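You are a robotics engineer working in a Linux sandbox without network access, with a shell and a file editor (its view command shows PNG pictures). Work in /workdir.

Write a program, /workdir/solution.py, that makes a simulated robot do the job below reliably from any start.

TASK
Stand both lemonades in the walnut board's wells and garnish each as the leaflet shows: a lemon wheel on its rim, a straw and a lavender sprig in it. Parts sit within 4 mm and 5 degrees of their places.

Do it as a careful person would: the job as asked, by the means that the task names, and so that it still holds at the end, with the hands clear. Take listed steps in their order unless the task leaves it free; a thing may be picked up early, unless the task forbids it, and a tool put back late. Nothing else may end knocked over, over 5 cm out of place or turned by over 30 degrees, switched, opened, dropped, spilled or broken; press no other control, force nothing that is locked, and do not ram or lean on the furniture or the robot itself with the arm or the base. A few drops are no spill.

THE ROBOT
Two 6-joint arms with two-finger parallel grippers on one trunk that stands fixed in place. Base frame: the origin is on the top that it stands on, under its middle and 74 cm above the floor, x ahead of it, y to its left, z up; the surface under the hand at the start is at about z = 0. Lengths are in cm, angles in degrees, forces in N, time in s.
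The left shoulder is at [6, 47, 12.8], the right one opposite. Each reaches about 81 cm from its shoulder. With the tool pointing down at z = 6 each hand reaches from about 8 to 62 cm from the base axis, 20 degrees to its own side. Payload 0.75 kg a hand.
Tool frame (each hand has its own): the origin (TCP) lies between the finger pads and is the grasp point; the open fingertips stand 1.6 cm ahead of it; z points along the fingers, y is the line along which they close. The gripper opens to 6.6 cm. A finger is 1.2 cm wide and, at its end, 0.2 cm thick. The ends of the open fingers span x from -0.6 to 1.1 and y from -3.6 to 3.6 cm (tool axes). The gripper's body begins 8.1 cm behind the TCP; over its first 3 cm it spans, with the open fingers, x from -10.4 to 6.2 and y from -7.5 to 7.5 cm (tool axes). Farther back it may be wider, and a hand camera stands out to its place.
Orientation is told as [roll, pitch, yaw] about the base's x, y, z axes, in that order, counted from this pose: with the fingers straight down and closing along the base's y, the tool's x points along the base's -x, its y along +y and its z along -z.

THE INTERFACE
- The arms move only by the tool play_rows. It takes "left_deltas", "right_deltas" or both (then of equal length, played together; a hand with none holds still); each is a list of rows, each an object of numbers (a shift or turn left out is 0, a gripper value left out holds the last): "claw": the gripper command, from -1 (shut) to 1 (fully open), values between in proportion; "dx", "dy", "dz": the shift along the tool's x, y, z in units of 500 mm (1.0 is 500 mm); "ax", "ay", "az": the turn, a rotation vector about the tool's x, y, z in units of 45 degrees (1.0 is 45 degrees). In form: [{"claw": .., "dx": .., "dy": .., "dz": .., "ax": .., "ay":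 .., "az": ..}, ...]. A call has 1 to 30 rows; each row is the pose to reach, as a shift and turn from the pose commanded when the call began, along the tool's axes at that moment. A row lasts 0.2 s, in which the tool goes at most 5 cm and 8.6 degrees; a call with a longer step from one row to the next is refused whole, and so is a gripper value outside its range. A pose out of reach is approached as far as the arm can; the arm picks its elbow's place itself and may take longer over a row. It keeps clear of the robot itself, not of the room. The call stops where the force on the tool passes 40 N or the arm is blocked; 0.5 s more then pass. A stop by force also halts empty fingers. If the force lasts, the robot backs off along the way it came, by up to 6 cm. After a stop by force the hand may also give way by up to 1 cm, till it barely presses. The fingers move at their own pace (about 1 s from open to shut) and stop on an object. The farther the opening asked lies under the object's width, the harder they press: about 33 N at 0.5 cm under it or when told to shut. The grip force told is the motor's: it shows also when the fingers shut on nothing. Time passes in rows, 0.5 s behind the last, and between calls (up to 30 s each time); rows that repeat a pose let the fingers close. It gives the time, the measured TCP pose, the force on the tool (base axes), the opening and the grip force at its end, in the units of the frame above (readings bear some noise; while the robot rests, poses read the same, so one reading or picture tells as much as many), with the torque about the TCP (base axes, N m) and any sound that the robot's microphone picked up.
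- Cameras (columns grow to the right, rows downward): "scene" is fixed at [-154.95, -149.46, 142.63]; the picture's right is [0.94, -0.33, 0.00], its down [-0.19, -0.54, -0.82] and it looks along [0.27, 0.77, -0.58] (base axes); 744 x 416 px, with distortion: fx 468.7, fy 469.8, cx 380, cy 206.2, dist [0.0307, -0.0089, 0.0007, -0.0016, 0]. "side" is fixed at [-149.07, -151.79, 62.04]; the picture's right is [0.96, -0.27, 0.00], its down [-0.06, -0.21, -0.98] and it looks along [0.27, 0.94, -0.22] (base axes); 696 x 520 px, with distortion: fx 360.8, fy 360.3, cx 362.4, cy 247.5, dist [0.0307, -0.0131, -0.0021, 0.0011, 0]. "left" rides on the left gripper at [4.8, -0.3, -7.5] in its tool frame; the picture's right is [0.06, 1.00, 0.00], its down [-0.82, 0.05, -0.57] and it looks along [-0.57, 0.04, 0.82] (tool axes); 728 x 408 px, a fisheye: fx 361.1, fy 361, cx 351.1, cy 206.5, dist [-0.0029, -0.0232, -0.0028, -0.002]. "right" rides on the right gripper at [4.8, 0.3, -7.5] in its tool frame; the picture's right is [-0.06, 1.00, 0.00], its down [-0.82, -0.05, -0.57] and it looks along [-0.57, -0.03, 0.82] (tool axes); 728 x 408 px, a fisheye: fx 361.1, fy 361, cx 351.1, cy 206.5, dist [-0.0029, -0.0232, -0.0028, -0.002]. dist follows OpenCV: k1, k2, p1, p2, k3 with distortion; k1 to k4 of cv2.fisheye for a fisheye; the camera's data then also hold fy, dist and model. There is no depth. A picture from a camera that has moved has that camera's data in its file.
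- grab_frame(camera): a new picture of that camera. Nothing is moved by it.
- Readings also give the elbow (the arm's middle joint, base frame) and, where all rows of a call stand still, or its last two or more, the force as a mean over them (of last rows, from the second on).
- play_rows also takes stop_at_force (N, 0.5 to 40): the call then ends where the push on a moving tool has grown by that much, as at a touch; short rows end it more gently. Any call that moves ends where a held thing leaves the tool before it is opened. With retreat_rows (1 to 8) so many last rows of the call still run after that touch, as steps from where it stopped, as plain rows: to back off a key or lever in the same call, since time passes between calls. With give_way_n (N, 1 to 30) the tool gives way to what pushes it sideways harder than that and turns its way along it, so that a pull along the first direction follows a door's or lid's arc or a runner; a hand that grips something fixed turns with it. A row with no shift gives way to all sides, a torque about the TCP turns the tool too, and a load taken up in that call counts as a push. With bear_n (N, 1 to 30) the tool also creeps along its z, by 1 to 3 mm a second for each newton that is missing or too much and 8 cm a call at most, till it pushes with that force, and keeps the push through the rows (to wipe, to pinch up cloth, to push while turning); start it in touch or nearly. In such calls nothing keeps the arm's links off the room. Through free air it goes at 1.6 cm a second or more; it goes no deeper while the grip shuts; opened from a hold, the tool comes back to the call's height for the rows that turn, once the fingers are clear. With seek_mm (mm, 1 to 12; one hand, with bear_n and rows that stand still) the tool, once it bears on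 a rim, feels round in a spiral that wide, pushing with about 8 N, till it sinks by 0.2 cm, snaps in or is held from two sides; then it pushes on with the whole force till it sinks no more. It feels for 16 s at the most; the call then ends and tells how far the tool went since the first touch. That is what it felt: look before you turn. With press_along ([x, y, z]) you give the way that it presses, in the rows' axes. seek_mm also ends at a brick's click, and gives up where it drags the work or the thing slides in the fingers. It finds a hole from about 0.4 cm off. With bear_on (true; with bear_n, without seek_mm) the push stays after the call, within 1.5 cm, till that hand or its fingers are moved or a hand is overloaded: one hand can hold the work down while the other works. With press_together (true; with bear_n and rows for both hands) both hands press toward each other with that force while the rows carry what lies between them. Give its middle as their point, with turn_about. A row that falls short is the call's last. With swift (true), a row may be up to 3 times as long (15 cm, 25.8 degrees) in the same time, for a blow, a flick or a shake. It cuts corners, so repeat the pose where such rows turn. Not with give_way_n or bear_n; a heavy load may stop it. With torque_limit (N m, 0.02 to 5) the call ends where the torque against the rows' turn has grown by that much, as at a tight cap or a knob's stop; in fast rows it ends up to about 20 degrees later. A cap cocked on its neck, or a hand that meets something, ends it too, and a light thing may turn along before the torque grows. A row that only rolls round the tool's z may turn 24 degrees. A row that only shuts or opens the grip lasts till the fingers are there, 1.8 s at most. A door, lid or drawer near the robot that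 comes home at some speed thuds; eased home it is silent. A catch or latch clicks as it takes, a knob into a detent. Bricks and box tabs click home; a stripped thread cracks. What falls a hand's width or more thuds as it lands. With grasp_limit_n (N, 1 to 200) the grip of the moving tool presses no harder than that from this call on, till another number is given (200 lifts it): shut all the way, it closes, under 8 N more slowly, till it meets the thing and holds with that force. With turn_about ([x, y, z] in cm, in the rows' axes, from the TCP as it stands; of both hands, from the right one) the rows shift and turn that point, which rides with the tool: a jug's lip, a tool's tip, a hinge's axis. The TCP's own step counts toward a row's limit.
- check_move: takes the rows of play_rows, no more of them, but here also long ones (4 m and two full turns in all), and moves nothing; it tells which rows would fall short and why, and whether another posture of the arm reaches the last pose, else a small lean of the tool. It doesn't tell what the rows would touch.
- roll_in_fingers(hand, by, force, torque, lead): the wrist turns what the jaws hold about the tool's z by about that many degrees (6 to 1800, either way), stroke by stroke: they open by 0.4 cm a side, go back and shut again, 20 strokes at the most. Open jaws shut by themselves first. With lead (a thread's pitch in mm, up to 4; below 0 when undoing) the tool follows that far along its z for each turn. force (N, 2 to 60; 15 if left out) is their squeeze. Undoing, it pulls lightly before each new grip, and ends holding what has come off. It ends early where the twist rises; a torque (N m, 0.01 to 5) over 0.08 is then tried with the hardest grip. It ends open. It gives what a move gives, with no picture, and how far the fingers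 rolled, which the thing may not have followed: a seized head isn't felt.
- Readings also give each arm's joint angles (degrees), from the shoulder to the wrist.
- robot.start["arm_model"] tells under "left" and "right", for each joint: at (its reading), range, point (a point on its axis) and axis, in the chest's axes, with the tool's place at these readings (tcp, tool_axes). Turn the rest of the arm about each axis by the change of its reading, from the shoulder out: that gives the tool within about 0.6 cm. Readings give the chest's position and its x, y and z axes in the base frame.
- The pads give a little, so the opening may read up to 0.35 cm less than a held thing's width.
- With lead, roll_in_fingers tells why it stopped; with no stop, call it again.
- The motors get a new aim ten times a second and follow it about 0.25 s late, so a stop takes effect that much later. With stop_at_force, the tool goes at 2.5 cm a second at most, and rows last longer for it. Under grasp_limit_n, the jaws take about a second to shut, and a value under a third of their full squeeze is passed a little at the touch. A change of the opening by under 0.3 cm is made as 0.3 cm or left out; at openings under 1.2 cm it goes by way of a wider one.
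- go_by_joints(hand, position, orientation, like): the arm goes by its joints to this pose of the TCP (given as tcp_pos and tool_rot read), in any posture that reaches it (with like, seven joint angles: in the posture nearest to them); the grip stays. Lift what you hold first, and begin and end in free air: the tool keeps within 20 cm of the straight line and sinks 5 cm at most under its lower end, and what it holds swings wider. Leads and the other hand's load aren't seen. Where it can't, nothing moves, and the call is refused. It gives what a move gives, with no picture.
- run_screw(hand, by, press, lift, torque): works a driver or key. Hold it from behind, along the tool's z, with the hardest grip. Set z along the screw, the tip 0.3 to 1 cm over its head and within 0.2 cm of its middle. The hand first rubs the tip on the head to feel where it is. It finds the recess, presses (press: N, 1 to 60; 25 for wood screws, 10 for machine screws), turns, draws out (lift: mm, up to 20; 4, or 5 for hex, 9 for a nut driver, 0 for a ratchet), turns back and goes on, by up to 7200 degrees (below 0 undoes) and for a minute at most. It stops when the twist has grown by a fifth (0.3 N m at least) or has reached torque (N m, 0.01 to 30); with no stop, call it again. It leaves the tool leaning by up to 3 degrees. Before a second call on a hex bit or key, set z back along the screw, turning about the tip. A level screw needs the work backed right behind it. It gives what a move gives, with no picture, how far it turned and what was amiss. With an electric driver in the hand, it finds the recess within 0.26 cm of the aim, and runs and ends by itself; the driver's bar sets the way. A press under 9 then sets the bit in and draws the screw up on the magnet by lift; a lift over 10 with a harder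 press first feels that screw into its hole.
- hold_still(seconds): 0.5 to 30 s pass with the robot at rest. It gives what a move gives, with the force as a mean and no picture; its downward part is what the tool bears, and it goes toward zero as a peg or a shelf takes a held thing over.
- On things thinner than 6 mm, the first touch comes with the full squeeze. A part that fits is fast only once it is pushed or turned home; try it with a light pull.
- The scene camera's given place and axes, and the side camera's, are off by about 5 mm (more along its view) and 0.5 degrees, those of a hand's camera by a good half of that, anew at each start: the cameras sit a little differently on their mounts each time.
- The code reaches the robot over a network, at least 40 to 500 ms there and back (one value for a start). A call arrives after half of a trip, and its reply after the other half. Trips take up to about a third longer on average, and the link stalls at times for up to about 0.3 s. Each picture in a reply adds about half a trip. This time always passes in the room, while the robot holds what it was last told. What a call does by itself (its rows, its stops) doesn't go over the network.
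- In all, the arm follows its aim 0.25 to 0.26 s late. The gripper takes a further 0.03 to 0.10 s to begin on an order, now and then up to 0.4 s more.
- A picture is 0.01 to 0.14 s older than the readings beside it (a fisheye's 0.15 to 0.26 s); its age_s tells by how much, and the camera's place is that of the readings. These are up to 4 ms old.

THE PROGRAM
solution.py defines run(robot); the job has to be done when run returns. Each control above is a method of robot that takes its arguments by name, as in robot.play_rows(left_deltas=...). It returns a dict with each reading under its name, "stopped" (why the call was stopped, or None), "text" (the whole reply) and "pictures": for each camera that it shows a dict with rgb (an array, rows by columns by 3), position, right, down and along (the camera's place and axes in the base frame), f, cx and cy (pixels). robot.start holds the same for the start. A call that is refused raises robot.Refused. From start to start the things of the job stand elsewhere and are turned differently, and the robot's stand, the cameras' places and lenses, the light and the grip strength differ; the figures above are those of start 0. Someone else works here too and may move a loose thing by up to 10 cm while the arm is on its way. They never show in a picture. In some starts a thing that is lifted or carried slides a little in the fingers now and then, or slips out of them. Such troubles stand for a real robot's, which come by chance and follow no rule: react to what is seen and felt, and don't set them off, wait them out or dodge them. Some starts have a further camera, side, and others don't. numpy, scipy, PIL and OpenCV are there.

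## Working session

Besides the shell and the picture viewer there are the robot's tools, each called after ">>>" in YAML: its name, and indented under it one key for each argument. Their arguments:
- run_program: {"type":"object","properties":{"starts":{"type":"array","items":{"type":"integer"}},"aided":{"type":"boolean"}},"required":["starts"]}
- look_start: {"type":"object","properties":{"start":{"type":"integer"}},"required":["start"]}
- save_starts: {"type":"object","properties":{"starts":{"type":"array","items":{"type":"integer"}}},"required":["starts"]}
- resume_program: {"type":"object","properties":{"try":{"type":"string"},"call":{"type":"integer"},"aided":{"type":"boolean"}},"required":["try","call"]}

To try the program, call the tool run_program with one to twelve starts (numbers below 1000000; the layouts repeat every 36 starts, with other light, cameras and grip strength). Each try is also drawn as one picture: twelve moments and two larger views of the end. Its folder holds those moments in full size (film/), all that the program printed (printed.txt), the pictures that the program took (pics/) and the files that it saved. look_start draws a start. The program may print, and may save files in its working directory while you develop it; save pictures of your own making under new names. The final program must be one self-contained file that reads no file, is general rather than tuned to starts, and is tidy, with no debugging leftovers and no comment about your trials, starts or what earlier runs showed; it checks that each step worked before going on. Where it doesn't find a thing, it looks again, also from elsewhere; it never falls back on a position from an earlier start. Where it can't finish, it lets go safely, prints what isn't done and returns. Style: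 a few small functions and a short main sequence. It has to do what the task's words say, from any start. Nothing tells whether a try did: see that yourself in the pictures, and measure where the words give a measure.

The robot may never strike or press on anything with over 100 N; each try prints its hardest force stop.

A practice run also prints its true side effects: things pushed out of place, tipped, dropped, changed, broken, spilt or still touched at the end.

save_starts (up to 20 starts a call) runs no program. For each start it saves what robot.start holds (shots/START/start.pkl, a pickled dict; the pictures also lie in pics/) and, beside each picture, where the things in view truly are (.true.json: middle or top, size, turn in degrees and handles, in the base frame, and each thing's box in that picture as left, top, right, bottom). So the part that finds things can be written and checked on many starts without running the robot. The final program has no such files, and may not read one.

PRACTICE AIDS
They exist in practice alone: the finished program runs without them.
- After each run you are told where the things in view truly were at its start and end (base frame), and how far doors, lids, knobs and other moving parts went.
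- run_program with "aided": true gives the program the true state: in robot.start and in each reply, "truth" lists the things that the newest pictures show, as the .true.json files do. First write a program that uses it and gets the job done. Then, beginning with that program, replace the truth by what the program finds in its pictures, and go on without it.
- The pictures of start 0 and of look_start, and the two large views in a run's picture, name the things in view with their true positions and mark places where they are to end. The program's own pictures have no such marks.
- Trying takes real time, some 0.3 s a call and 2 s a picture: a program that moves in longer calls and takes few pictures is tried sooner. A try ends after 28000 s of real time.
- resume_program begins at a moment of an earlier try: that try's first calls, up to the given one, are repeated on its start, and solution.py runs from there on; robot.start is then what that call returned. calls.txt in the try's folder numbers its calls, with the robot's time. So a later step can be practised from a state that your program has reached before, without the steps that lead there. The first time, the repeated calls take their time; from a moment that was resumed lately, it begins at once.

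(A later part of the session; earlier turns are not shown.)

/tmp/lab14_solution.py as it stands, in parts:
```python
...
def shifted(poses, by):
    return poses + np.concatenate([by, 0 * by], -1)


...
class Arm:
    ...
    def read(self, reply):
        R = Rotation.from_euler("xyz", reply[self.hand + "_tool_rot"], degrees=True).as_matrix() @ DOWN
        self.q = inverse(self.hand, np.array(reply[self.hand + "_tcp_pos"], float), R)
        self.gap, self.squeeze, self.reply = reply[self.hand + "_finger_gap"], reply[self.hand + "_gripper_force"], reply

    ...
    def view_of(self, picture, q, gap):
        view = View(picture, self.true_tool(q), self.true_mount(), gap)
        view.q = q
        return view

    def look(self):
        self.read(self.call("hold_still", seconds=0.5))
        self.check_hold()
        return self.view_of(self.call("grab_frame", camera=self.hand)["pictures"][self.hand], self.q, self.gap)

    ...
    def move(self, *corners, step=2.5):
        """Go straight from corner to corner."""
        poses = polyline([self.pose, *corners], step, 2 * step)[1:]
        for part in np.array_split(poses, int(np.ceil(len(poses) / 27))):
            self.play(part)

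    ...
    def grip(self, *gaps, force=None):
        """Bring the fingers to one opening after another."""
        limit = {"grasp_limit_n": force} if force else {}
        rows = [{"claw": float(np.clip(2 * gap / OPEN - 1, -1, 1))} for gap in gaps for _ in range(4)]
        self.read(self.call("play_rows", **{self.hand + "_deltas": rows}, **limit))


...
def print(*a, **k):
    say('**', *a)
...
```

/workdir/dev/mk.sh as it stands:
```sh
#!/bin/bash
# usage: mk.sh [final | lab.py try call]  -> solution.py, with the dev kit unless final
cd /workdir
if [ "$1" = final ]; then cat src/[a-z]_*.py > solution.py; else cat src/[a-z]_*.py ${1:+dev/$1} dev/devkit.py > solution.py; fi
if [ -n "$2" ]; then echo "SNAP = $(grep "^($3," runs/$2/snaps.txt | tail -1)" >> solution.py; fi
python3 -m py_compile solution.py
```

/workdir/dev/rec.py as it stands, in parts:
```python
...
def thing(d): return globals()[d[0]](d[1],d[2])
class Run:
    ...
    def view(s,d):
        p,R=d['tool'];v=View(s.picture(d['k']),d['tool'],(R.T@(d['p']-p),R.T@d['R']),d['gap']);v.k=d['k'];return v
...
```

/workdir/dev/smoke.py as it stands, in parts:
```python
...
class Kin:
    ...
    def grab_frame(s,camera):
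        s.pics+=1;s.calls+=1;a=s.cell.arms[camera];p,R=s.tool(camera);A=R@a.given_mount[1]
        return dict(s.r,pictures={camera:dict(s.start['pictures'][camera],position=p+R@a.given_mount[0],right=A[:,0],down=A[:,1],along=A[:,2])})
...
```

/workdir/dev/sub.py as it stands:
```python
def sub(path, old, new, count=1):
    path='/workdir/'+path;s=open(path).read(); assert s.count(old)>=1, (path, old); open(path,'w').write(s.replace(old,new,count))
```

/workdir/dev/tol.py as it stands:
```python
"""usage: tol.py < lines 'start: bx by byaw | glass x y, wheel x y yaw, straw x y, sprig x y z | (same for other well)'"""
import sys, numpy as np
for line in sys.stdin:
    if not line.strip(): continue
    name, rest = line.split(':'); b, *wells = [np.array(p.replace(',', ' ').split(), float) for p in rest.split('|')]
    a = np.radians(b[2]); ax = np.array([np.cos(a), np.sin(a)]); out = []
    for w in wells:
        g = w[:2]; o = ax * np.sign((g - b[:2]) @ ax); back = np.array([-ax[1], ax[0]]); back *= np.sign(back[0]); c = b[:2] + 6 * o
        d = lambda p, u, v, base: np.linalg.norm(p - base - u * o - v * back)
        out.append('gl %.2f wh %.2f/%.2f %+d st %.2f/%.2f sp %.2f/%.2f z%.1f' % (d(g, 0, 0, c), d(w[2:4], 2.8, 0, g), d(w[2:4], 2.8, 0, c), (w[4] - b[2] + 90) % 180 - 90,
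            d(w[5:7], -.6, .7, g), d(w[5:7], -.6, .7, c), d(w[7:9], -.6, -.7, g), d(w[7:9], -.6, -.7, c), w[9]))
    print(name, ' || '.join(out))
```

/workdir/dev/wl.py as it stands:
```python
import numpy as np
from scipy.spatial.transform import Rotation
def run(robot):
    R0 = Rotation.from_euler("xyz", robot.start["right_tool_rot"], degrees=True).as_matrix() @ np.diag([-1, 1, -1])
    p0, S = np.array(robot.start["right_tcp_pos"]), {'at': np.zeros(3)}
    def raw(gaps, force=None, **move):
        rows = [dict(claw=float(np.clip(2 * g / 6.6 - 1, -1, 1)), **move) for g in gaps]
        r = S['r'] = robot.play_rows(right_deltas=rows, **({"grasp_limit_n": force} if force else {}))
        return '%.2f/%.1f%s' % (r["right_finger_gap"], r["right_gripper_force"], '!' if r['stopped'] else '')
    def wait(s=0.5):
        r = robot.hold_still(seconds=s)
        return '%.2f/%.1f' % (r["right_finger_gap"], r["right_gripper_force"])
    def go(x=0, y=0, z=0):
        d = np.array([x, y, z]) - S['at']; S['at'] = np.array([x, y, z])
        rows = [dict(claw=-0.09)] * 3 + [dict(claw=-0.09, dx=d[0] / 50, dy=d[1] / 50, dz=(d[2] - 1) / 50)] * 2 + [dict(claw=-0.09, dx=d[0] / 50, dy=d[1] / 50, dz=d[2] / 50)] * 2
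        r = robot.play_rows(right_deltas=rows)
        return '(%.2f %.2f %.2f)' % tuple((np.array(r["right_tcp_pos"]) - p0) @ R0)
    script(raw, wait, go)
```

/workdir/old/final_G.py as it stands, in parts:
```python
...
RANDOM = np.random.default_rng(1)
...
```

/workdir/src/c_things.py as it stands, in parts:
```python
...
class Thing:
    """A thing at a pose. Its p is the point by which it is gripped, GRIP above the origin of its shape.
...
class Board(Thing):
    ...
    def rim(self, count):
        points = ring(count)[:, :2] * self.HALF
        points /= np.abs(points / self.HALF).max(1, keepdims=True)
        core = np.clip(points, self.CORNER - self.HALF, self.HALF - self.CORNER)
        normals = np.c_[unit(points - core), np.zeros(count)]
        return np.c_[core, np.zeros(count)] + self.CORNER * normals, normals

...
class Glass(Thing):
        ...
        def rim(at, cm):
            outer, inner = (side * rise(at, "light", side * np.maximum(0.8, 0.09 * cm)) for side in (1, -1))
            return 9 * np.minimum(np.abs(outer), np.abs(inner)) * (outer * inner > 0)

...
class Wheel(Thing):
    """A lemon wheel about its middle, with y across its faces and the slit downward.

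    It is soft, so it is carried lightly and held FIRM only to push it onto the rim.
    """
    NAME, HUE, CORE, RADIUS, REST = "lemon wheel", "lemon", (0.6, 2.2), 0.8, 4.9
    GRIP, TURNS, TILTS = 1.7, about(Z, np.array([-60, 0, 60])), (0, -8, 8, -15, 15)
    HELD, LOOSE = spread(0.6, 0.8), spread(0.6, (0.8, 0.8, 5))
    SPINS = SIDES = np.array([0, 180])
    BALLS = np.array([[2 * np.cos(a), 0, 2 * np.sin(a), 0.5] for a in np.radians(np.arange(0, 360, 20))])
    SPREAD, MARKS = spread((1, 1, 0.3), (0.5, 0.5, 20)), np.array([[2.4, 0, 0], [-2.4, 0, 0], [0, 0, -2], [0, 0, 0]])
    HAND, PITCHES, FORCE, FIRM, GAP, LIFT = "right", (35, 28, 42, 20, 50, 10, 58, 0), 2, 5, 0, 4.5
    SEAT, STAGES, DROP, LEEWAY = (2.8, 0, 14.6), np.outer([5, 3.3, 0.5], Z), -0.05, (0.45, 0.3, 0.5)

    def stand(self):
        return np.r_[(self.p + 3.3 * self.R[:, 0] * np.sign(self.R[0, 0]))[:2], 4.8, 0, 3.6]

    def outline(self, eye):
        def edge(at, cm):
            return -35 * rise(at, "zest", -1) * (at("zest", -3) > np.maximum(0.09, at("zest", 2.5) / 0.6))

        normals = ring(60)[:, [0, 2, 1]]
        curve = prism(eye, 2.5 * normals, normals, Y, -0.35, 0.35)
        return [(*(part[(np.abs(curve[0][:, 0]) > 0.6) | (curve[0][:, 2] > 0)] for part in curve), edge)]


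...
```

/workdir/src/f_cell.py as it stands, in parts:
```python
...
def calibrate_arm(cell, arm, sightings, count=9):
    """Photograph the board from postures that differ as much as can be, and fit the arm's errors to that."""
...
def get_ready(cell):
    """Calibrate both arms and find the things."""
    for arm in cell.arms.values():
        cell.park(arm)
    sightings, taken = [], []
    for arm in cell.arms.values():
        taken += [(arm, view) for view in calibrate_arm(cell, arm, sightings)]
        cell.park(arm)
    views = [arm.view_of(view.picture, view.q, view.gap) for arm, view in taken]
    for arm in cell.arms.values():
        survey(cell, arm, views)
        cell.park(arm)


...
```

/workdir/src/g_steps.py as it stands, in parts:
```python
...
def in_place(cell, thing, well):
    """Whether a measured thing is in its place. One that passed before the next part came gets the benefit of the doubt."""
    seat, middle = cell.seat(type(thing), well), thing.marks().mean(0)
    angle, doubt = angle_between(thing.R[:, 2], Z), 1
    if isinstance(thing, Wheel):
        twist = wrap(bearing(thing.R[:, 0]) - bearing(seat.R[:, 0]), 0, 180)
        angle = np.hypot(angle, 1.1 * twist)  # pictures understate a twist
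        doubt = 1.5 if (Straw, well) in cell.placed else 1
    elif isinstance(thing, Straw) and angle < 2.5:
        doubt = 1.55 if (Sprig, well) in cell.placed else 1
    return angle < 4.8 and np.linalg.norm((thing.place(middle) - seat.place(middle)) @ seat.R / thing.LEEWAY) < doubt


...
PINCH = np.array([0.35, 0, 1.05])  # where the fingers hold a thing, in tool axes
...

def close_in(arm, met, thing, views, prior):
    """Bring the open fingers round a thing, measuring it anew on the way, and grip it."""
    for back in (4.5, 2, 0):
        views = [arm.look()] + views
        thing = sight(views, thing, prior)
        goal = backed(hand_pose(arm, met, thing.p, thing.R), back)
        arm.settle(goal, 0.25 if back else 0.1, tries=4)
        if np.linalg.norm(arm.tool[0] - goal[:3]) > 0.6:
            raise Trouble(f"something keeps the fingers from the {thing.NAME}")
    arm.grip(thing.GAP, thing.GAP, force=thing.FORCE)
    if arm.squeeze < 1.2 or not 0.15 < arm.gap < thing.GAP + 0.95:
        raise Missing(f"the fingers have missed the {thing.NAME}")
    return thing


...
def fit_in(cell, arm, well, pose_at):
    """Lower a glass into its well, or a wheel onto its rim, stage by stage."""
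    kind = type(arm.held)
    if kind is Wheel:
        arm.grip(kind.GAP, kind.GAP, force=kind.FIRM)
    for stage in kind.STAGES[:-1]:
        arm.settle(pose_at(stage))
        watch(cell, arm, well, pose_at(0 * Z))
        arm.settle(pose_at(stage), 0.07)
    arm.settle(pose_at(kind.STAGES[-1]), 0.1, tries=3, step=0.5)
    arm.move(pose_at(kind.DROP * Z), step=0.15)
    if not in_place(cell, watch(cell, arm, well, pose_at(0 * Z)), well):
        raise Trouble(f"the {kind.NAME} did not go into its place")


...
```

>>> resume_program:
  try: "136_start102"
  call: 455

```text
start 102: the program ran to its end; ended at 930 s after 36 calls; force stops 0; side effects: none; picture: runs/144_start102/film.png
truly, at the start (base frame, cm): walnut serving board middle [21.5, -1.9, 0.9], turned -77.0 degrees; slim lemonade glass middle [3.1, 10.6, 7.5], turned -122.0 degrees; slit lemon wheel middle [1.9, -21.8, 3.2], turned 7.0 degrees; copper straw middle [26.4, -21.6, 10.6], turned -99.0 degrees; cut lavender sprig middle [22.2, 22.3, 11.2], turned -88.0 degrees; slim lemonade glass middle [2.6, 20.7, 7.5], turned -112.0 degrees; slit lemon wheel middle [2.5, -27.4, 3.2], turned 7.0 degrees; copper straw middle [25.5, -27.2, 10.6], turned -99.0 degrees; cut lavender sprig middle [34.7, 30.7, 11.2], turned -71.0 degrees; leaflet middle [45.5, -9.8, 13.3], turned -83.0 degrees; bamboo straw holder middle [26.0, -24.4, 2.5], turned -99.0 degrees; white bud vase middle [21.5, 24.8, 3.5], turned -87.0 degrees; white bud vase middle [32.9, 32.5, 3.5], turned -69.0 degrees; steel garnish dish middle [5.5, -24.2, 1.8], turned -83.0 degrees
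truly, at the end (base frame, cm): walnut serving board middle [21.5, -1.8, 0.9], turned -77.0 degrees; slim lemonade glass middle [20.2, 3.9, 8.3], turned -104.0 degrees; slit lemon wheel middle [19.7, 6.6, 15.4], turned -76.0 degrees; copper straw middle [26.4, -21.6, 10.6], turned -99.0 degrees; cut lavender sprig middle [21.9, 22.2, 11.2], turned -87.0 degrees; slim lemonade glass middle [22.9, -7.6, 8.3], turned -83.0 degrees; slit lemon wheel middle [2.6, -27.2, 3.2], turned 7.0 degrees; copper straw middle [25.5, -27.2, 10.6], turned -99.0 degrees; cut lavender sprig middle [34.7, 30.7, 11.2], turned -71.0 degrees; steel garnish dish middle [5.5, -24.2, 1.8], turned -83.0 degrees; bamboo straw holder middle [26.0, -24.4, 2.5], turned -99.0 degrees; white bud vase middle [21.5, 24.8, 3.5], turned -87.0 degrees; white bud vase middle [32.9, 32.5, 3.5], turned -69.0 degrees
0.75 0.76/0.0>0.50/4.2 0.81/0.0>0.50/4.6 0.81/0.0>0.50/5.0 0.81/0.2>0.50/3.4
0.85 0.83/0.0>0.50/4.4 0.81/0.0>0.50/3.9 0.83/0.0>0.50/4.1 0.81/0.1>0.50/3.2
1.0 1.01/0.0>0.52/3.2 1.02/0.0>0.52/3.5 1.02/0.1>0.55/3.5 1.04/0.1>0.55/2.6
```

```bash
cd /workdir && (cat dev/wl.py; cat <<'E'
def script(raw, wait, go):
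    for near in (0.9, 0.9, 0.8, 0.95, 1.1, 1.2, 1.35, 1.5):
        print(near, raw([near] * 6, 200) + '>' + raw([0] * 8, 2) + raw([3] * 4)[:0], end=' | ')
    for near in (0.85, 0.85):
        print(near, raw([near] * 6, 200) + '>' + raw([0] * 8, 2) + '>' + raw([0] * 8, 5) + raw([3] * 4)[:0], end=' | ')
E
) > solution.py
```

```text
(no output)
```

>>> resume_program:
  try: "136_start102"
  call: 455

```text
start 102: the program ran to its end; ended at 923 s after 32 calls; force stops 0; side effects: gn wheel2 broken; picture: runs/145_start102/film.png
truly, at the start (base frame, cm): walnut serving board middle [21.5, -1.9, 0.9], turned -77.0 degrees; slim lemonade glass middle [3.1, 10.6, 7.5], turned -122.0 degrees; slit lemon wheel middle [1.9, -21.8, 3.2], turned 7.0 degrees; copper straw middle [26.4, -21.6, 10.6], turned -99.0 degrees; cut lavender sprig middle [22.2, 22.3, 11.2], turned -88.0 degrees; slim lemonade glass middle [2.6, 20.7, 7.5], turned -112.0 degrees; slit lemon wheel middle [2.5, -27.4, 3.2], turned 7.0 degrees; copper straw middle [25.5, -27.2, 10.6], turned -99.0 degrees; cut lavender sprig middle [34.7, 30.7, 11.2], turned -71.0 degrees; leaflet middle [45.5, -9.8, 13.3], turned -83.0 degrees; bamboo straw holder middle [26.0, -24.4, 2.5], turned -99.0 degrees; white bud vase middle [21.5, 24.8, 3.5], turned -87.0 degrees; white bud vase middle [32.9, 32.5, 3.5], turned -69.0 degrees; steel garnish dish middle [5.5, -24.2, 1.8], turned -83.0 degrees
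truly, at the end (base frame, cm): walnut serving board middle [21.5, -1.8, 0.9], turned -77.0 degrees; slim lemonade glass middle [20.2, 3.9, 8.3], turned -104.0 degrees; slit lemon wheel middle [19.7, 6.6, 15.4], turned -76.0 degrees; copper straw middle [26.4, -21.6, 10.6], turned -99.0 degrees; cut lavender sprig middle [21.9, 22.2, 11.2], turned -87.0 degrees; slim lemonade glass middle [22.9, -7.6, 8.3], turned -83.0 degrees; slit lemon wheel middle [2.5, -27.2, 3.2], turned 7.0 degrees; copper straw middle [25.5, -27.2, 10.6], turned -99.0 degrees; cut lavender sprig middle [34.7, 30.7, 11.2], turned -71.0 degrees; steel garnish dish middle [5.5, -24.2, 1.8], turned -83.0 degrees; bamboo straw holder middle [26.0, -24.4, 2.5], turned -99.0 degrees; white bud vase middle [21.5, 24.8, 3.5], turned -87.0 degrees; white bud vase middle [32.9, 32.5, 3.5], turned -69.0 degrees
0.9 0.97/0.0>0.36/3.6 | 0.9 0.95/0.1>0.39/3.0 | 0.8 0.78/0.0>0.34/13.1 | 0.95 0.87/0.1>0.34/4.5 | 1.1 1.13/0.0>0.34/3.4 | 1.2 1.25/0.0>0.32/4.0 | 1.35 1.32/0.0>0.32/4.1 | 1.5 1.53/0.1>0.32/3.2 | 0.85 0.84/0.0>0.32/3.8>0.32/4.6 | 0.85 0.84/0.1>0.32/4.0>0.32/3.1 |
```

```bash
cd /workdir && (cat dev/wl.py; cat <<'E'
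def script(raw, wait, go):
    for near in (0.85, 0.85, 0.8, 0.9):
        print(near, raw([near] * 4) + '>' + raw([0] * 8, 2) + '>' + raw([0] * 8, 4) + raw([3] * 4)[:0], end=' | ')
    for near in (0.85, 0.85, 0.8):
        print(near, raw([near] * 4) + '>' + raw([0] * 8, 4) + raw([3] * 4)[:0], end=' | ')
E
) > solution.py
```

```text
(no output)
```

>>> resume_program:
  try: "136_start102"
  call: 455

```text
start 102: the program ran to its end; ended at 910 s after 25 calls; force stops 0; side effects: gn wheel2 broken; picture: runs/146_start102/film.png
truly, at the start (base frame, cm): walnut serving board middle [21.5, -1.9, 0.9], turned -77.0 degrees; slim lemonade glass middle [3.1, 10.6, 7.5], turned -122.0 degrees; slit lemon wheel middle [1.9, -21.8, 3.2], turned 7.0 degrees; copper straw middle [26.4, -21.6, 10.6], turned -99.0 degrees; cut lavender sprig middle [22.2, 22.3, 11.2], turned -88.0 degrees; slim lemonade glass middle [2.6, 20.7, 7.5], turned -112.0 degrees; slit lemon wheel middle [2.5, -27.4, 3.2], turned 7.0 degrees; copper straw middle [25.5, -27.2, 10.6], turned -99.0 degrees; cut lavender sprig middle [34.7, 30.7, 11.2], turned -71.0 degrees; leaflet middle [45.5, -9.8, 13.3], turned -83.0 degrees; bamboo straw holder middle [26.0, -24.4, 2.5], turned -99.0 degrees; white bud vase middle [21.5, 24.8, 3.5], turned -87.0 degrees; white bud vase middle [32.9, 32.5, 3.5], turned -69.0 degrees; steel garnish dish middle [5.5, -24.2, 1.8], turned -83.0 degrees
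truly, at the end (base frame, cm): walnut serving board middle [21.5, -1.8, 0.9], turned -77.0 degrees; slim lemonade glass middle [20.2, 3.9, 8.3], turned -104.0 degrees; slit lemon wheel middle [19.7, 6.6, 15.4], turned -76.0 degrees; copper straw middle [26.4, -21.6, 10.6], turned -99.0 degrees; cut lavender sprig middle [21.9, 22.2, 11.2], turned -87.0 degrees; slim lemonade glass middle [22.9, -7.6, 8.3], turned -83.0 degrees; slit lemon wheel middle [2.6, -27.2, 3.2], turned 7.0 degrees; copper straw middle [25.5, -27.2, 10.6], turned -99.0 degrees; cut lavender sprig middle [34.7, 30.7, 11.2], turned -71.0 degrees; steel garnish dish middle [5.6, -24.2, 1.8], turned -83.0 degrees; bamboo straw holder middle [26.0, -24.4, 2.5], turned -99.0 degrees; white bud vase middle [21.5, 24.8, 3.5], turned -87.0 degrees; white bud vase middle [32.9, 32.5, 3.5], turned -69.0 degrees
0.85 0.98/0.1>0.38/3.8>0.38/3.8 | 0.85 0.77/0.0>0.34/13.3>0.34/13.1 | 0.8 0.70/0.0>0.38/3.5>0.38/3.4 | 0.9 0.97/0.2>0.41/2.4>0.34/4.5 | 0.85 0.70/0.0>0.29/16.6 | 0.85 0.83/0.0>0.32/4.5 | 0.8 0.64/0.0>0.32/4.6 |
```

```bash
cd /workdir && cat > dev/wl2.sh <<'E'
(cat /workdir/dev/wl.py; cat <<F
def script(raw, wait, go):
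    raw([$3] * 4)
    for near in [$1] * 4:
        print(near, raw([near] * 8, 200) + '>' + raw([0] * 8, $2) + '>' + wait(1) + raw([3] * 4)[:0], end=' | ')
F
) > /workdir/solution.py; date
E
bash dev/wl2.sh 0.85 2 2.8
```

```text
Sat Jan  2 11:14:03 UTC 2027
```

>>> resume_program:
  try: "136_start102"
  call: 455

```text
start 102: the program ran to its end; ended at 887 s after 17 calls; force stops 0; side effects: none; picture: runs/147_start102/film.png
truly, at the start (base frame, cm): walnut serving board middle [21.5, -1.9, 0.9], turned -77.0 degrees; slim lemonade glass middle [3.1, 10.6, 7.5], turned -122.0 degrees; slit lemon wheel middle [1.9, -21.8, 3.2], turned 7.0 degrees; copper straw middle [26.4, -21.6, 10.6], turned -99.0 degrees; cut lavender sprig middle [22.2, 22.3, 11.2], turned -88.0 degrees; slim lemonade glass middle [2.6, 20.7, 7.5], turned -112.0 degrees; slit lemon wheel middle [2.5, -27.4, 3.2], turned 7.0 degrees; copper straw middle [25.5, -27.2, 10.6], turned -99.0 degrees; cut lavender sprig middle [34.7, 30.7, 11.2], turned -71.0 degrees; leaflet middle [45.5, -9.8, 13.3], turned -83.0 degrees; bamboo straw holder middle [26.0, -24.4, 2.5], turned -99.0 degrees; white bud vase middle [21.5, 24.8, 3.5], turned -87.0 degrees; white bud vase middle [32.9, 32.5, 3.5], turned -69.0 degrees; steel garnish dish middle [5.5, -24.2, 1.8], turned -83.0 degrees
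truly, at the end (base frame, cm): walnut serving board middle [21.5, -1.8, 0.9], turned -77.0 degrees; slim lemonade glass middle [20.2, 3.9, 8.3], turned -104.0 degrees; slit lemon wheel middle [19.7, 6.6, 15.4], turned -76.0 degrees; copper straw middle [26.4, -21.6, 10.6], turned -99.0 degrees; cut lavender sprig middle [21.9, 22.2, 11.2], turned -87.0 degrees; slim lemonade glass middle [22.9, -7.6, 8.3], turned -83.0 degrees; slit lemon wheel middle [2.6, -27.2, 3.2], turned 7.0 degrees; copper straw middle [25.5, -27.2, 10.6], turned -99.0 degrees; cut lavender sprig middle [34.7, 30.7, 11.2], turned -71.0 degrees; steel garnish dish middle [5.6, -24.2, 1.8], turned -83.0 degrees; bamboo straw holder middle [26.0, -24.4, 2.5], turned -99.0 degrees; white bud vase middle [21.5, 24.8, 3.5], turned -87.0 degrees; white bud vase middle [32.9, 32.5, 3.5], turned -69.0 degrees
0.85 0.76/0.0>0.50/3.9>0.50/3.9 | 0.85 0.81/0.1>0.50/4.6>0.50/4.7 | 0.85 0.80/0.0>0.50/4.7>0.50/4.4 | 0.85 0.80/0.0>0.50/3.9>0.50/3.6 |
```

```bash
cd /workdir && bash dev/wl2.sh 0.82 1.5 2.5
```

```text
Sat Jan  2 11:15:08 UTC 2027
```

>>> resume_program:
  try: "136_start102"
  call: 455

```text
start 102: the program ran to its end; ended at 887 s after 17 calls; force stops 0; side effects: none; picture: runs/148_start102/film.png
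truly, at the start (base frame, cm): walnut serving board middle [21.5, -1.9, 0.9], turned -77.0 degrees; slim lemonade glass middle [3.1, 10.6, 7.5], turned -122.0 degrees; slit lemon wheel middle [1.9, -21.8, 3.2], turned 7.0 degrees; copper straw middle [26.4, -21.6, 10.6], turned -99.0 degrees; cut lavender sprig middle [22.2, 22.3, 11.2], turned -88.0 degrees; slim lemonade glass middle [2.6, 20.7, 7.5], turned -112.0 degrees; slit lemon wheel middle [2.5, -27.4, 3.2], turned 7.0 degrees; copper straw middle [25.5, -27.2, 10.6], turned -99.0 degrees; cut lavender sprig middle [34.7, 30.7, 11.2], turned -71.0 degrees; leaflet middle [45.5, -9.8, 13.3], turned -83.0 degrees; bamboo straw holder middle [26.0, -24.4, 2.5], turned -99.0 degrees; white bud vase middle [21.5, 24.8, 3.5], turned -87.0 degrees; white bud vase middle [32.9, 32.5, 3.5], turned -69.0 degrees; steel garnish dish middle [5.5, -24.2, 1.8], turned -83.0 degrees
truly, at the end (base frame, cm): walnut serving board middle [21.5, -1.8, 0.9], turned -77.0 degrees; slim lemonade glass middle [20.2, 3.9, 8.3], turned -104.0 degrees; slit lemon wheel middle [19.7, 6.6, 15.4], turned -76.0 degrees; copper straw middle [26.4, -21.6, 10.6], turned -99.0 degrees; cut lavender sprig middle [21.9, 22.2, 11.2], turned -87.0 degrees; slim lemonade glass middle [22.9, -7.6, 8.3], turned -83.0 degrees; slit lemon wheel middle [2.5, -27.2, 3.2], turned 7.0 degrees; copper straw middle [25.5, -27.2, 10.6], turned -99.0 degrees; cut lavender sprig middle [34.7, 30.7, 11.2], turned -71.0 degrees; steel garnish dish middle [5.5, -24.2, 1.8], turned -83.0 degrees; bamboo straw holder middle [26.0, -24.4, 2.5], turned -99.0 degrees; white bud vase middle [21.5, 24.8, 3.5], turned -87.0 degrees; white bud vase middle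 [32.9, 32.5, 3.5], turned -69.0 degrees
0.82 0.76/0.0>0.50/3.9>0.50/3.5 | 0.82 0.81/0.0>0.50/3.6>0.50/3.3 | 0.82 0.81/0.0>0.50/3.0>0.50/4.2 | 0.82 0.81/0.1>0.50/4.0>0.50/3.8 |
```

```bash
cd /workdir && bash dev/wl2.sh 0.87 1.5 3.0
```

```text
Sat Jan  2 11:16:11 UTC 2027
```

>>> resume_program:
  try: "136_start102"
  call: 455

```text
start 102: the program ran to its end; ended at 887 s after 17 calls; force stops 0; side effects: gn wheel2 broken; picture: runs/149_start102/film.png
truly, at the start (base frame, cm): walnut serving board middle [21.5, -1.9, 0.9], turned -77.0 degrees; slim lemonade glass middle [3.1, 10.6, 7.5], turned -122.0 degrees; slit lemon wheel middle [1.9, -21.8, 3.2], turned 7.0 degrees; copper straw middle [26.4, -21.6, 10.6], turned -99.0 degrees; cut lavender sprig middle [22.2, 22.3, 11.2], turned -88.0 degrees; slim lemonade glass middle [2.6, 20.7, 7.5], turned -112.0 degrees; slit lemon wheel middle [2.5, -27.4, 3.2], turned 7.0 degrees; copper straw middle [25.5, -27.2, 10.6], turned -99.0 degrees; cut lavender sprig middle [34.7, 30.7, 11.2], turned -71.0 degrees; leaflet middle [45.5, -9.8, 13.3], turned -83.0 degrees; bamboo straw holder middle [26.0, -24.4, 2.5], turned -99.0 degrees; white bud vase middle [21.5, 24.8, 3.5], turned -87.0 degrees; white bud vase middle [32.9, 32.5, 3.5], turned -69.0 degrees; steel garnish dish middle [5.5, -24.2, 1.8], turned -83.0 degrees
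truly, at the end (base frame, cm): walnut serving board middle [21.5, -1.8, 0.9], turned -77.0 degrees; slim lemonade glass middle [20.2, 3.9, 8.3], turned -104.0 degrees; slit lemon wheel middle [19.7, 6.6, 15.4], turned -76.0 degrees; copper straw middle [26.4, -21.6, 10.6], turned -99.0 degrees; cut lavender sprig middle [21.9, 22.2, 11.2], turned -87.0 degrees; slim lemonade glass middle [22.9, -7.6, 8.3], turned -83.0 degrees; slit lemon wheel middle [2.5, -27.2, 3.2], turned 7.0 degrees; copper straw middle [25.5, -27.2, 10.6], turned -99.0 degrees; cut lavender sprig middle [34.7, 30.7, 11.2], turned -71.0 degrees; steel garnish dish middle [5.5, -24.2, 1.8], turned -83.0 degrees; bamboo straw holder middle [26.0, -24.4, 2.5], turned -99.0 degrees; white bud vase middle [21.5, 24.8, 3.5], turned -87.0 degrees; white bud vase middle [32.9, 32.5, 3.5], turned -69.0 degrees
0.87 0.97/0.1>0.45/2.5>0.45/3.0 | 0.87 0.91/0.0>0.36/3.7>0.36/4.3 | 0.87 0.92/0.2>0.36/4.1>0.36/4.0 | 0.87 0.92/0.1>0.36/4.4>0.36/4.1 |
```

```bash
cd /workdir && python3 - <<'E'
exec(open('dev/sub.py').read())
sub('src/c_things.py','''    It is soft, so it is carried lightly and held FIRM only to push it onto the rim.
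''','''    It is soft, and a light grip shuts in steps. From the opening POISE, one step is enough to hold it; a second would crush it.
''')
sub('src/c_things.py','HAND, PITCHES, FORCE, FIRM, GAP, LIFT = "right", (35, 28, 42, 20, 50, 10, 58, 0), 2, 5, 0, 4.5','HAND, PITCHES, POISE, FORCE, GAP, LIFT = "right", (35, 28, 42, 20, 50, 10, 58, 0), 0.795, 2, 0, 4.5')
sub('src/g_steps.py','''    if kind is Wheel:
        arm.grip(kind.GAP, kind.GAP, force=kind.FIRM)
''','')
sub('src/g_steps.py','''def close_in(arm,''','''def poise(arm, gap):
    """Shut the fingers to an opening, again from a wider one till it reads just so."""
    asked = gap
    for tries in range(8):
        arm.grip(*[RANDOM.uniform(2, 3)][:tries], asked, asked, force=Thing.FORCE)
        if abs(arm.gap - gap) < 0.046 + 0.004 * tries:
            return
        asked = np.clip(asked + 0.3 * (gap - arm.gap), gap - 0.06, gap + 0.06)


def close_in(arm,''')
sub('src/g_steps.py','''    arm.grip(thing.GAP, thing.GAP, force=thing.FORCE)
    if arm.squeeze''','''    if isinstance(thing, Wheel):
        poise(arm, thing.POISE)
    arm.grip(thing.GAP, thing.GAP, force=thing.FORCE)
    if arm.squeeze''')
sub('src/f_cell.py','taken += [(arm, view) for view in calibrate_arm(cell, arm, sightings)]','taken += [(arm, view.picture, view.q, view.gap) for view in calibrate_arm(cell, arm, sightings)]')
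sub('src/f_cell.py','views = [arm.view_of(view.picture, view.q, view.gap) for arm, view in taken]','views = [arm.view_of(*shot) for arm, *shot in taken]')
E
python3 - <<'E'
exec(open('/workdir/dev/sub.py').read())
sub('/workdir/src/g_steps.py','''        arm.grip(*[RANDOM.uniform(2, 3)][:tries], asked, asked, force=Thing.FORCE)
        if abs(arm.gap - gap) < 0.046 + 0.004 * tries:
            return
''','''        if tries:
            arm.grip(RANDOM.uniform(2, 3))
        arm.grip(asked, asked, force=Thing.FORCE)
        if abs(arm.gap - gap) < 0.046 + 0.004 * tries:
            return
''')
sub('/workdir/src/c_things.py','''    It is soft, and a light grip shuts in steps. From the opening POISE, one step is enough to hold it; a second would crush it.
''','''    It is soft, and a light grip shuts in steps. From the opening POISE the first step holds it without crushing it.
''')
E
grep -n FIRM src/*.py; dev/mk.sh final; cp solution.py /tmp/H.py
cat >> solution.py <<'E'
def run(robot):
    robot.start = dict(robot.start, pictures={h: robot.grab_frame(camera=h)['pictures'][h] for h in ('right',)})
    arm = Arm(robot, 'right')
    for w in (3, 2.7, 3, 2.4, 3):
        arm.grip(w); poise(arm, Wheel.POISE); a = arm.gap
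        arm.grip(0, 0, force=2); print(a, arm.gap, arm.squeeze, arm.reply['time_s'], end=' | ')
    arm.held = Wheel(PINCH, np.eye(3)); arm.move(shifted(arm.pose, 4.5 * Z), step=0.6); arm.look()
    print(arm.gap, arm.squeeze)
E
cat > dev/r136.txt <<'E'
99: 15.2 -5.1 -95 | 14.4 -11.1, 14.3 -13.8 -95, 15.3 -10.6, 13.9 -10.4 13.5 | 15.6 0.9, 16.1 3.5 -96, 16.3 0.4, 15.0 0.4 13.5
100: 16.6 2.9 -92 | 16.3 -3.2, 16.2 -5.8 87, 17.1 -2.5, 15.7 -2.5 13.5 | 17.0 8.9, 17.0 11.6 87, 17.6 8.4, 16.2 8.4 13.5
101: 17.0 2.3 -82 | 17.8 -3.7, 18.3 -6.3 -82, 18.3 -2.9, 16.9 -3.1 13.5 | 16.3 8.1, 15.9 10.8 99, 17.1 7.9, 15.8 7.4 13.5
102: 21.5 -1.8 -77 | 22.9 -7.6, 23.4 -10.3 -79, 23.3 -7.0, 22.0 -7.2 13.5 | 20.2 3.9, 19.7 6.6 -76, 21.0 3.7, 19.7 3.2 13.5
103: 21.2 -9.5 -101 | 20.0 -15.5, 19.5 -18.2 81, 20.8 -14.9, 19.4 -14.6 13.5 | 22.4 -3.5, 22.9 -0.8 -101, 23.0 -4.1, 21.7 -3.9 13.5
104: 16.8 0.1 -108 | 14.8 -5.6, 14.1 -8.2 -108, 15.7 -5.3, 14.4 -4.8 13.5 | 18.6 5.9, 19.5 8.5 71, 19.0 5.3, 17.7 5.6 13.5
105: 19.0 2.9 -93 | 18.8 -3.1, 18.7 -5.8 -93, 19.5 -2.5, 18.1 -2.5 13.5 | 19.6 8.9, 19.7 11.6 -93, 20.1 8.3, 18.7 8.4 13.5
106: 21.8 0.8 -92 | 21.7 -5.4, 21.6 -8.1 -92, 22.2 -4.5, 20.8 -4.4 13.5 | 22.0 6.9, 22.1 9.6 88, 22.8 6.2, 21.4 6.3 13.5
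108: 20.1 -0.5 -94 | 19.7 -6.6, 19.7 -9.4 -94, 20.5 -5.9, 19.2 -6.1 13.5 | 20.7 5.4, 20.9 8.1 -95, 21.3 4.8, 19.9 4.9 13.5
109: 15.5 -6.9 -90 | 15.5 -13.0, 15.4 -15.7 90, 15.9 -12.2, 14.6 -12.3 13.5 | 15.5 -0.9, 15.5 1.8 -91, 16.1 -1.4, 14.8 -1.6 13.5
110: 16.9 -1.2 -86 | 17.1 -7.2, 17.3 -9.9 -86, 17.8 -6.5, 16.4 -6.5 13.5 | 16.4 4.7, 16.1 7.4 -86, 17.1 4.2, 15.8 4.2 13.5
E
python3 dev/tol.py < dev/r136.txt; head -2 dev/r131.txt
```

```text
99 gl 0.28 wh 0.17/0.15 +0 st 0.15/0.14 sp 0.15/0.13 z13.5 || gl 0.13 wh 0.32/0.21 -1 st 0.17/0.19 sp 0.15/0.07 z13.5
100 gl 0.14 wh 0.20/0.13 -1 st 0.15/0.02 sp 0.11/0.03 z13.5 || gl 0.19 wh 0.14/0.13 -1 st 0.15/0.17 sp 0.11/0.14 z13.5
101 gl 0.07 wh 0.20/0.14 +0 st 0.15/0.15 sp 0.16/0.16 z13.5 || gl 0.20 wh 0.07/0.25 +1 st 0.30/0.22 sp 0.11/0.29 z13.5
102 gl 0.07 wh 0.13/0.11 -2 st 0.20/0.14 sp 0.09/0.04 z13.5 || gl 0.15 wh 0.13/0.25 +1 st 0.23/0.09 sp 0.06/0.14 z13.5
103 gl 0.12 wh 0.06/0.07 +2 st 0.14/0.07 sp 0.18/0.11 z13.5 || gl 0.12 wh 0.06/0.07 +0 st 0.13/0.25 sp 0.12/0.23 z13.5
104 gl 0.15 wh 0.18/0.07 +0 st 0.07/0.11 sp 0.08/0.07 z13.5 || gl 0.11 wh 0.07/0.04 -1 st 0.20/0.31 sp 0.07/0.18 z13.5
105 gl 0.11 wh 0.11/0.18 +0 st 0.05/0.09 sp 0.05/0.09 z13.5 || gl 0.29 wh 0.11/0.26 +0 st 0.17/0.13 sp 0.18/0.14 z13.5
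106 gl 0.23 wh 0.10/0.15 +0 st 0.39/0.16 sp 0.44/0.21 z13.5 || gl 0.10 wh 0.10/0.01 +0 st 0.14/0.12 sp 0.12/0.14 z13.5
108 gl 0.12 wh 0.20/0.25 +0 st 0.16/0.09 sp 0.21/0.32 z13.5 || gl 0.20 wh 0.09/0.26 -1 st 0.07/0.13 sp 0.08/0.13 z13.5
109 gl 0.10 wh 0.14/0.10 +0 st 0.36/0.32 sp 0.22/0.20 z13.5 || gl 0.00 wh 0.10/0.10 -1 st 0.14/0.14 sp 0.10/0.10 z13.5
110 gl 0.22 wh 0.09/0.23 +0 st 0.07/0.18 sp 0.16/0.22 z13.5 || gl 0.12 wh 0.14/0.26 +0 st 0.06/0.13 sp 0.16/0.07 z13.5
73: 15.5 -6.9 -90 | 15.6 -0.9, 15.4 1.7 90, 16.1 -1.4, 14.8 -1.4 13.5 | 15.5 -12.9, 15.5 -15.7 89, 16.2 -12.3, 14.8 -12.3 13.5
77: 19.0 -1.5 -74 | 17.3 4.2, 16.4 6.7 -72, 17.9 3.9, 16.7 3.4 13.5 | 20.7 -7.4, 21.5 -10.0 107, 21.0 -6.6, 19.7 -6.9 13.5
Traceback (most recent call last):
  File "<stdin>", line 2, in <module>
  File "<string>", line 2, in sub
FileNotFoundError: [Errno 2] No such file or directory: '/workdir//workdir/src/g_steps.py'
```

>>> resume_program:
  try: "136_start102"
  call: 455

```text
start 102: the program ran to its end; ended at 890 s after 19 calls; force stops 0; side effects: gn wheel2 is still touched; picture: runs/150_start102/film.png
truly, at the start (base frame, cm): walnut serving board middle [21.5, -1.9, 0.9], turned -77.0 degrees; slim lemonade glass middle [3.1, 10.6, 7.5], turned -122.0 degrees; slit lemon wheel middle [1.9, -21.8, 3.2], turned 7.0 degrees; copper straw middle [26.4, -21.6, 10.6], turned -99.0 degrees; cut lavender sprig middle [22.2, 22.3, 11.2], turned -88.0 degrees; slim lemonade glass middle [2.6, 20.7, 7.5], turned -112.0 degrees; slit lemon wheel middle [2.5, -27.4, 3.2], turned 7.0 degrees; copper straw middle [25.5, -27.2, 10.6], turned -99.0 degrees; cut lavender sprig middle [34.7, 30.7, 11.2], turned -71.0 degrees; leaflet middle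 [45.5, -9.8, 13.3], turned -83.0 degrees; bamboo straw holder middle [26.0, -24.4, 2.5], turned -99.0 degrees; white bud vase middle [21.5, 24.8, 3.5], turned -87.0 degrees; white bud vase middle [32.9, 32.5, 3.5], turned -69.0 degrees; steel garnish dish middle [5.5, -24.2, 1.8], turned -83.0 degrees
truly, at the end (base frame, cm): walnut serving board middle [21.5, -1.8, 0.9], turned -77.0 degrees; slim lemonade glass middle [20.2, 3.9, 8.3], turned -104.0 degrees; slit lemon wheel middle [19.7, 6.6, 15.4], turned -76.0 degrees; copper straw middle [26.4, -21.6, 10.6], turned -99.0 degrees; cut lavender sprig middle [21.9, 22.2, 11.2], turned -87.0 degrees; slim lemonade glass middle [22.9, -7.6, 8.3], turned -83.0 degrees; slit lemon wheel middle [2.6, -27.2, 7.8], turned 8.0 degrees; copper straw middle [25.5, -27.2, 10.6], turned -99.0 degrees; cut lavender sprig middle [34.7, 30.7, 11.2], turned -71.0 degrees; steel garnish dish middle [5.5, -24.2, 1.8], turned -83.0 degrees; bamboo straw holder middle [26.0, -24.4, 2.5], turned -99.0 degrees; white bud vase middle [21.5, 24.8, 3.5], turned -87.0 degrees; white bud vase middle [32.9, 32.5, 3.5], turned -69.0 degrees
0.76 0.5 3.9 856.2 | 0.81 0.5 4.8 863.3 | 0.8 0.5 4.2 870.5 | 0.8 0.5 3.5 877.6 | 0.83 0.5 4.7 885.0 | 0.5 4.5
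```

```bash
cd /workdir && python3 - <<'E'
exec(open('/workdir/dev/sub.py').read())
sub('src/g_steps.py','''        arm.grip(*[RANDOM.uniform(2, 3)][:tries], asked, asked, force=Thing.FORCE)
''','''        if tries:
            arm.grip(RANDOM.uniform(2, 3))
        arm.grip(asked, asked, force=Thing.FORCE)
''')
sub('src/c_things.py','''    It is soft, and a light grip shuts in steps. From the opening POISE, one step is enough to hold it; a second would crush it.
''','''    It is soft, and a light grip shuts in steps. From the opening POISE the first step holds it without crushing it.
''')
E
dev/mk.sh final; cp solution.py old/final_H.py; rm -rf old/src_H; cp -r src old/src_H; diff old/final_G.py solution.py; timeout 100 python3 dev/smoke.py 30 2>&1 | tail -5; cmp solution.py old/final_H.py; free -m; ps aux --sort=-rss | head -5 | cut -c1-150
```

```text
503c503
<     It is soft, so it is carried lightly and held FIRM only to push it onto the rim.
---
>     It is soft, and a light grip shuts in steps. From the opening POISE the first step holds it without crushing it.
511c511
<     HAND, PITCHES, FORCE, FIRM, GAP, LIFT = "right", (35, 28, 42, 20, 50, 10, 58, 0), 2, 5, 0, 4.5
---
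>     HAND, PITCHES, POISE, FORCE, GAP, LIFT = "right", (35, 28, 42, 20, 50, 10, 58, 0), 0.795, 2, 0, 4.5
1193c1193
<         taken += [(arm, view) for view in calibrate_arm(cell, arm, sightings)]
---
>         taken += [(arm, view.picture, view.q, view.gap) for view in calibrate_arm(cell, arm, sightings)]
1195c1195
<     views = [arm.view_of(view.picture, view.q, view.gap) for arm, view in taken]
---
>     views = [arm.view_of(*shot) for arm, *shot in taken]
1446a1447,1458
> def poise(arm, gap):
>     """Shut the fingers to an opening, again from a wider one till it reads just so."""
>     asked = gap
>     for tries in range(8):
>         if tries:
>             arm.grip(RANDOM.uniform(2, 3))
>         arm.grip(asked, asked, force=Thing.FORCE)
>         if abs(arm.gap - gap) < 0.046 + 0.004 * tries:
>             return
>         asked = np.clip(asked + 0.3 * (gap - arm.gap), gap - 0.06, gap + 0.06)
> 
> 
1455a1468,1469
>     if isinstance(thing, Wheel):
>         poise(arm, thing.POISE)
1559,1560d1572
<     if kind is Wheel:
<         arm.grip(kind.GAP, kind.GAP, force=kind.FIRM)
    straw w1 z20.3 apart 45 dist [19, 27] elev [10, 14] [1.0, 0.8]
    lavend w1 z23.6 apart 44 dist [20, 27] elev [1, 7] [1.0, 1.0]
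    lemon  w0 z17.1 apart 30 dist [20, 20] elev [31, 32] [1.0, 1.0]
    lemon  w1 z17.1 apart 43 dist [18, 16] elev [13, 4] [1.0, 1.0]
30 | placed 8 ok 8 setbacks 0 t 1049 calls 703 pics 196 cpu 55
               total        used        free      shared  buff/cache   available
Mem:            3984         415        3441          13         376        3569
Swap:              0           0           0
USER       PID %CPU %MEM    VSZ   RSS TTY      STAT START   TIME COMMAND
root         1  0.4  0.3  66976 14268 ?        S<Ll Jan01   5:44 /process_api --firecracker-init --addr 0.0.0.0:2024 --max-ws-buffer-size 32768 --bloc
agent    16874  0.0  0.1   7112  4232 ?        R    11:21   0:00 ps aux --sort=-rss
agent     2699  0.0  0.0   5936  3564 ?        Ss   Jan01   0:00 bash /dev/fd/3
```

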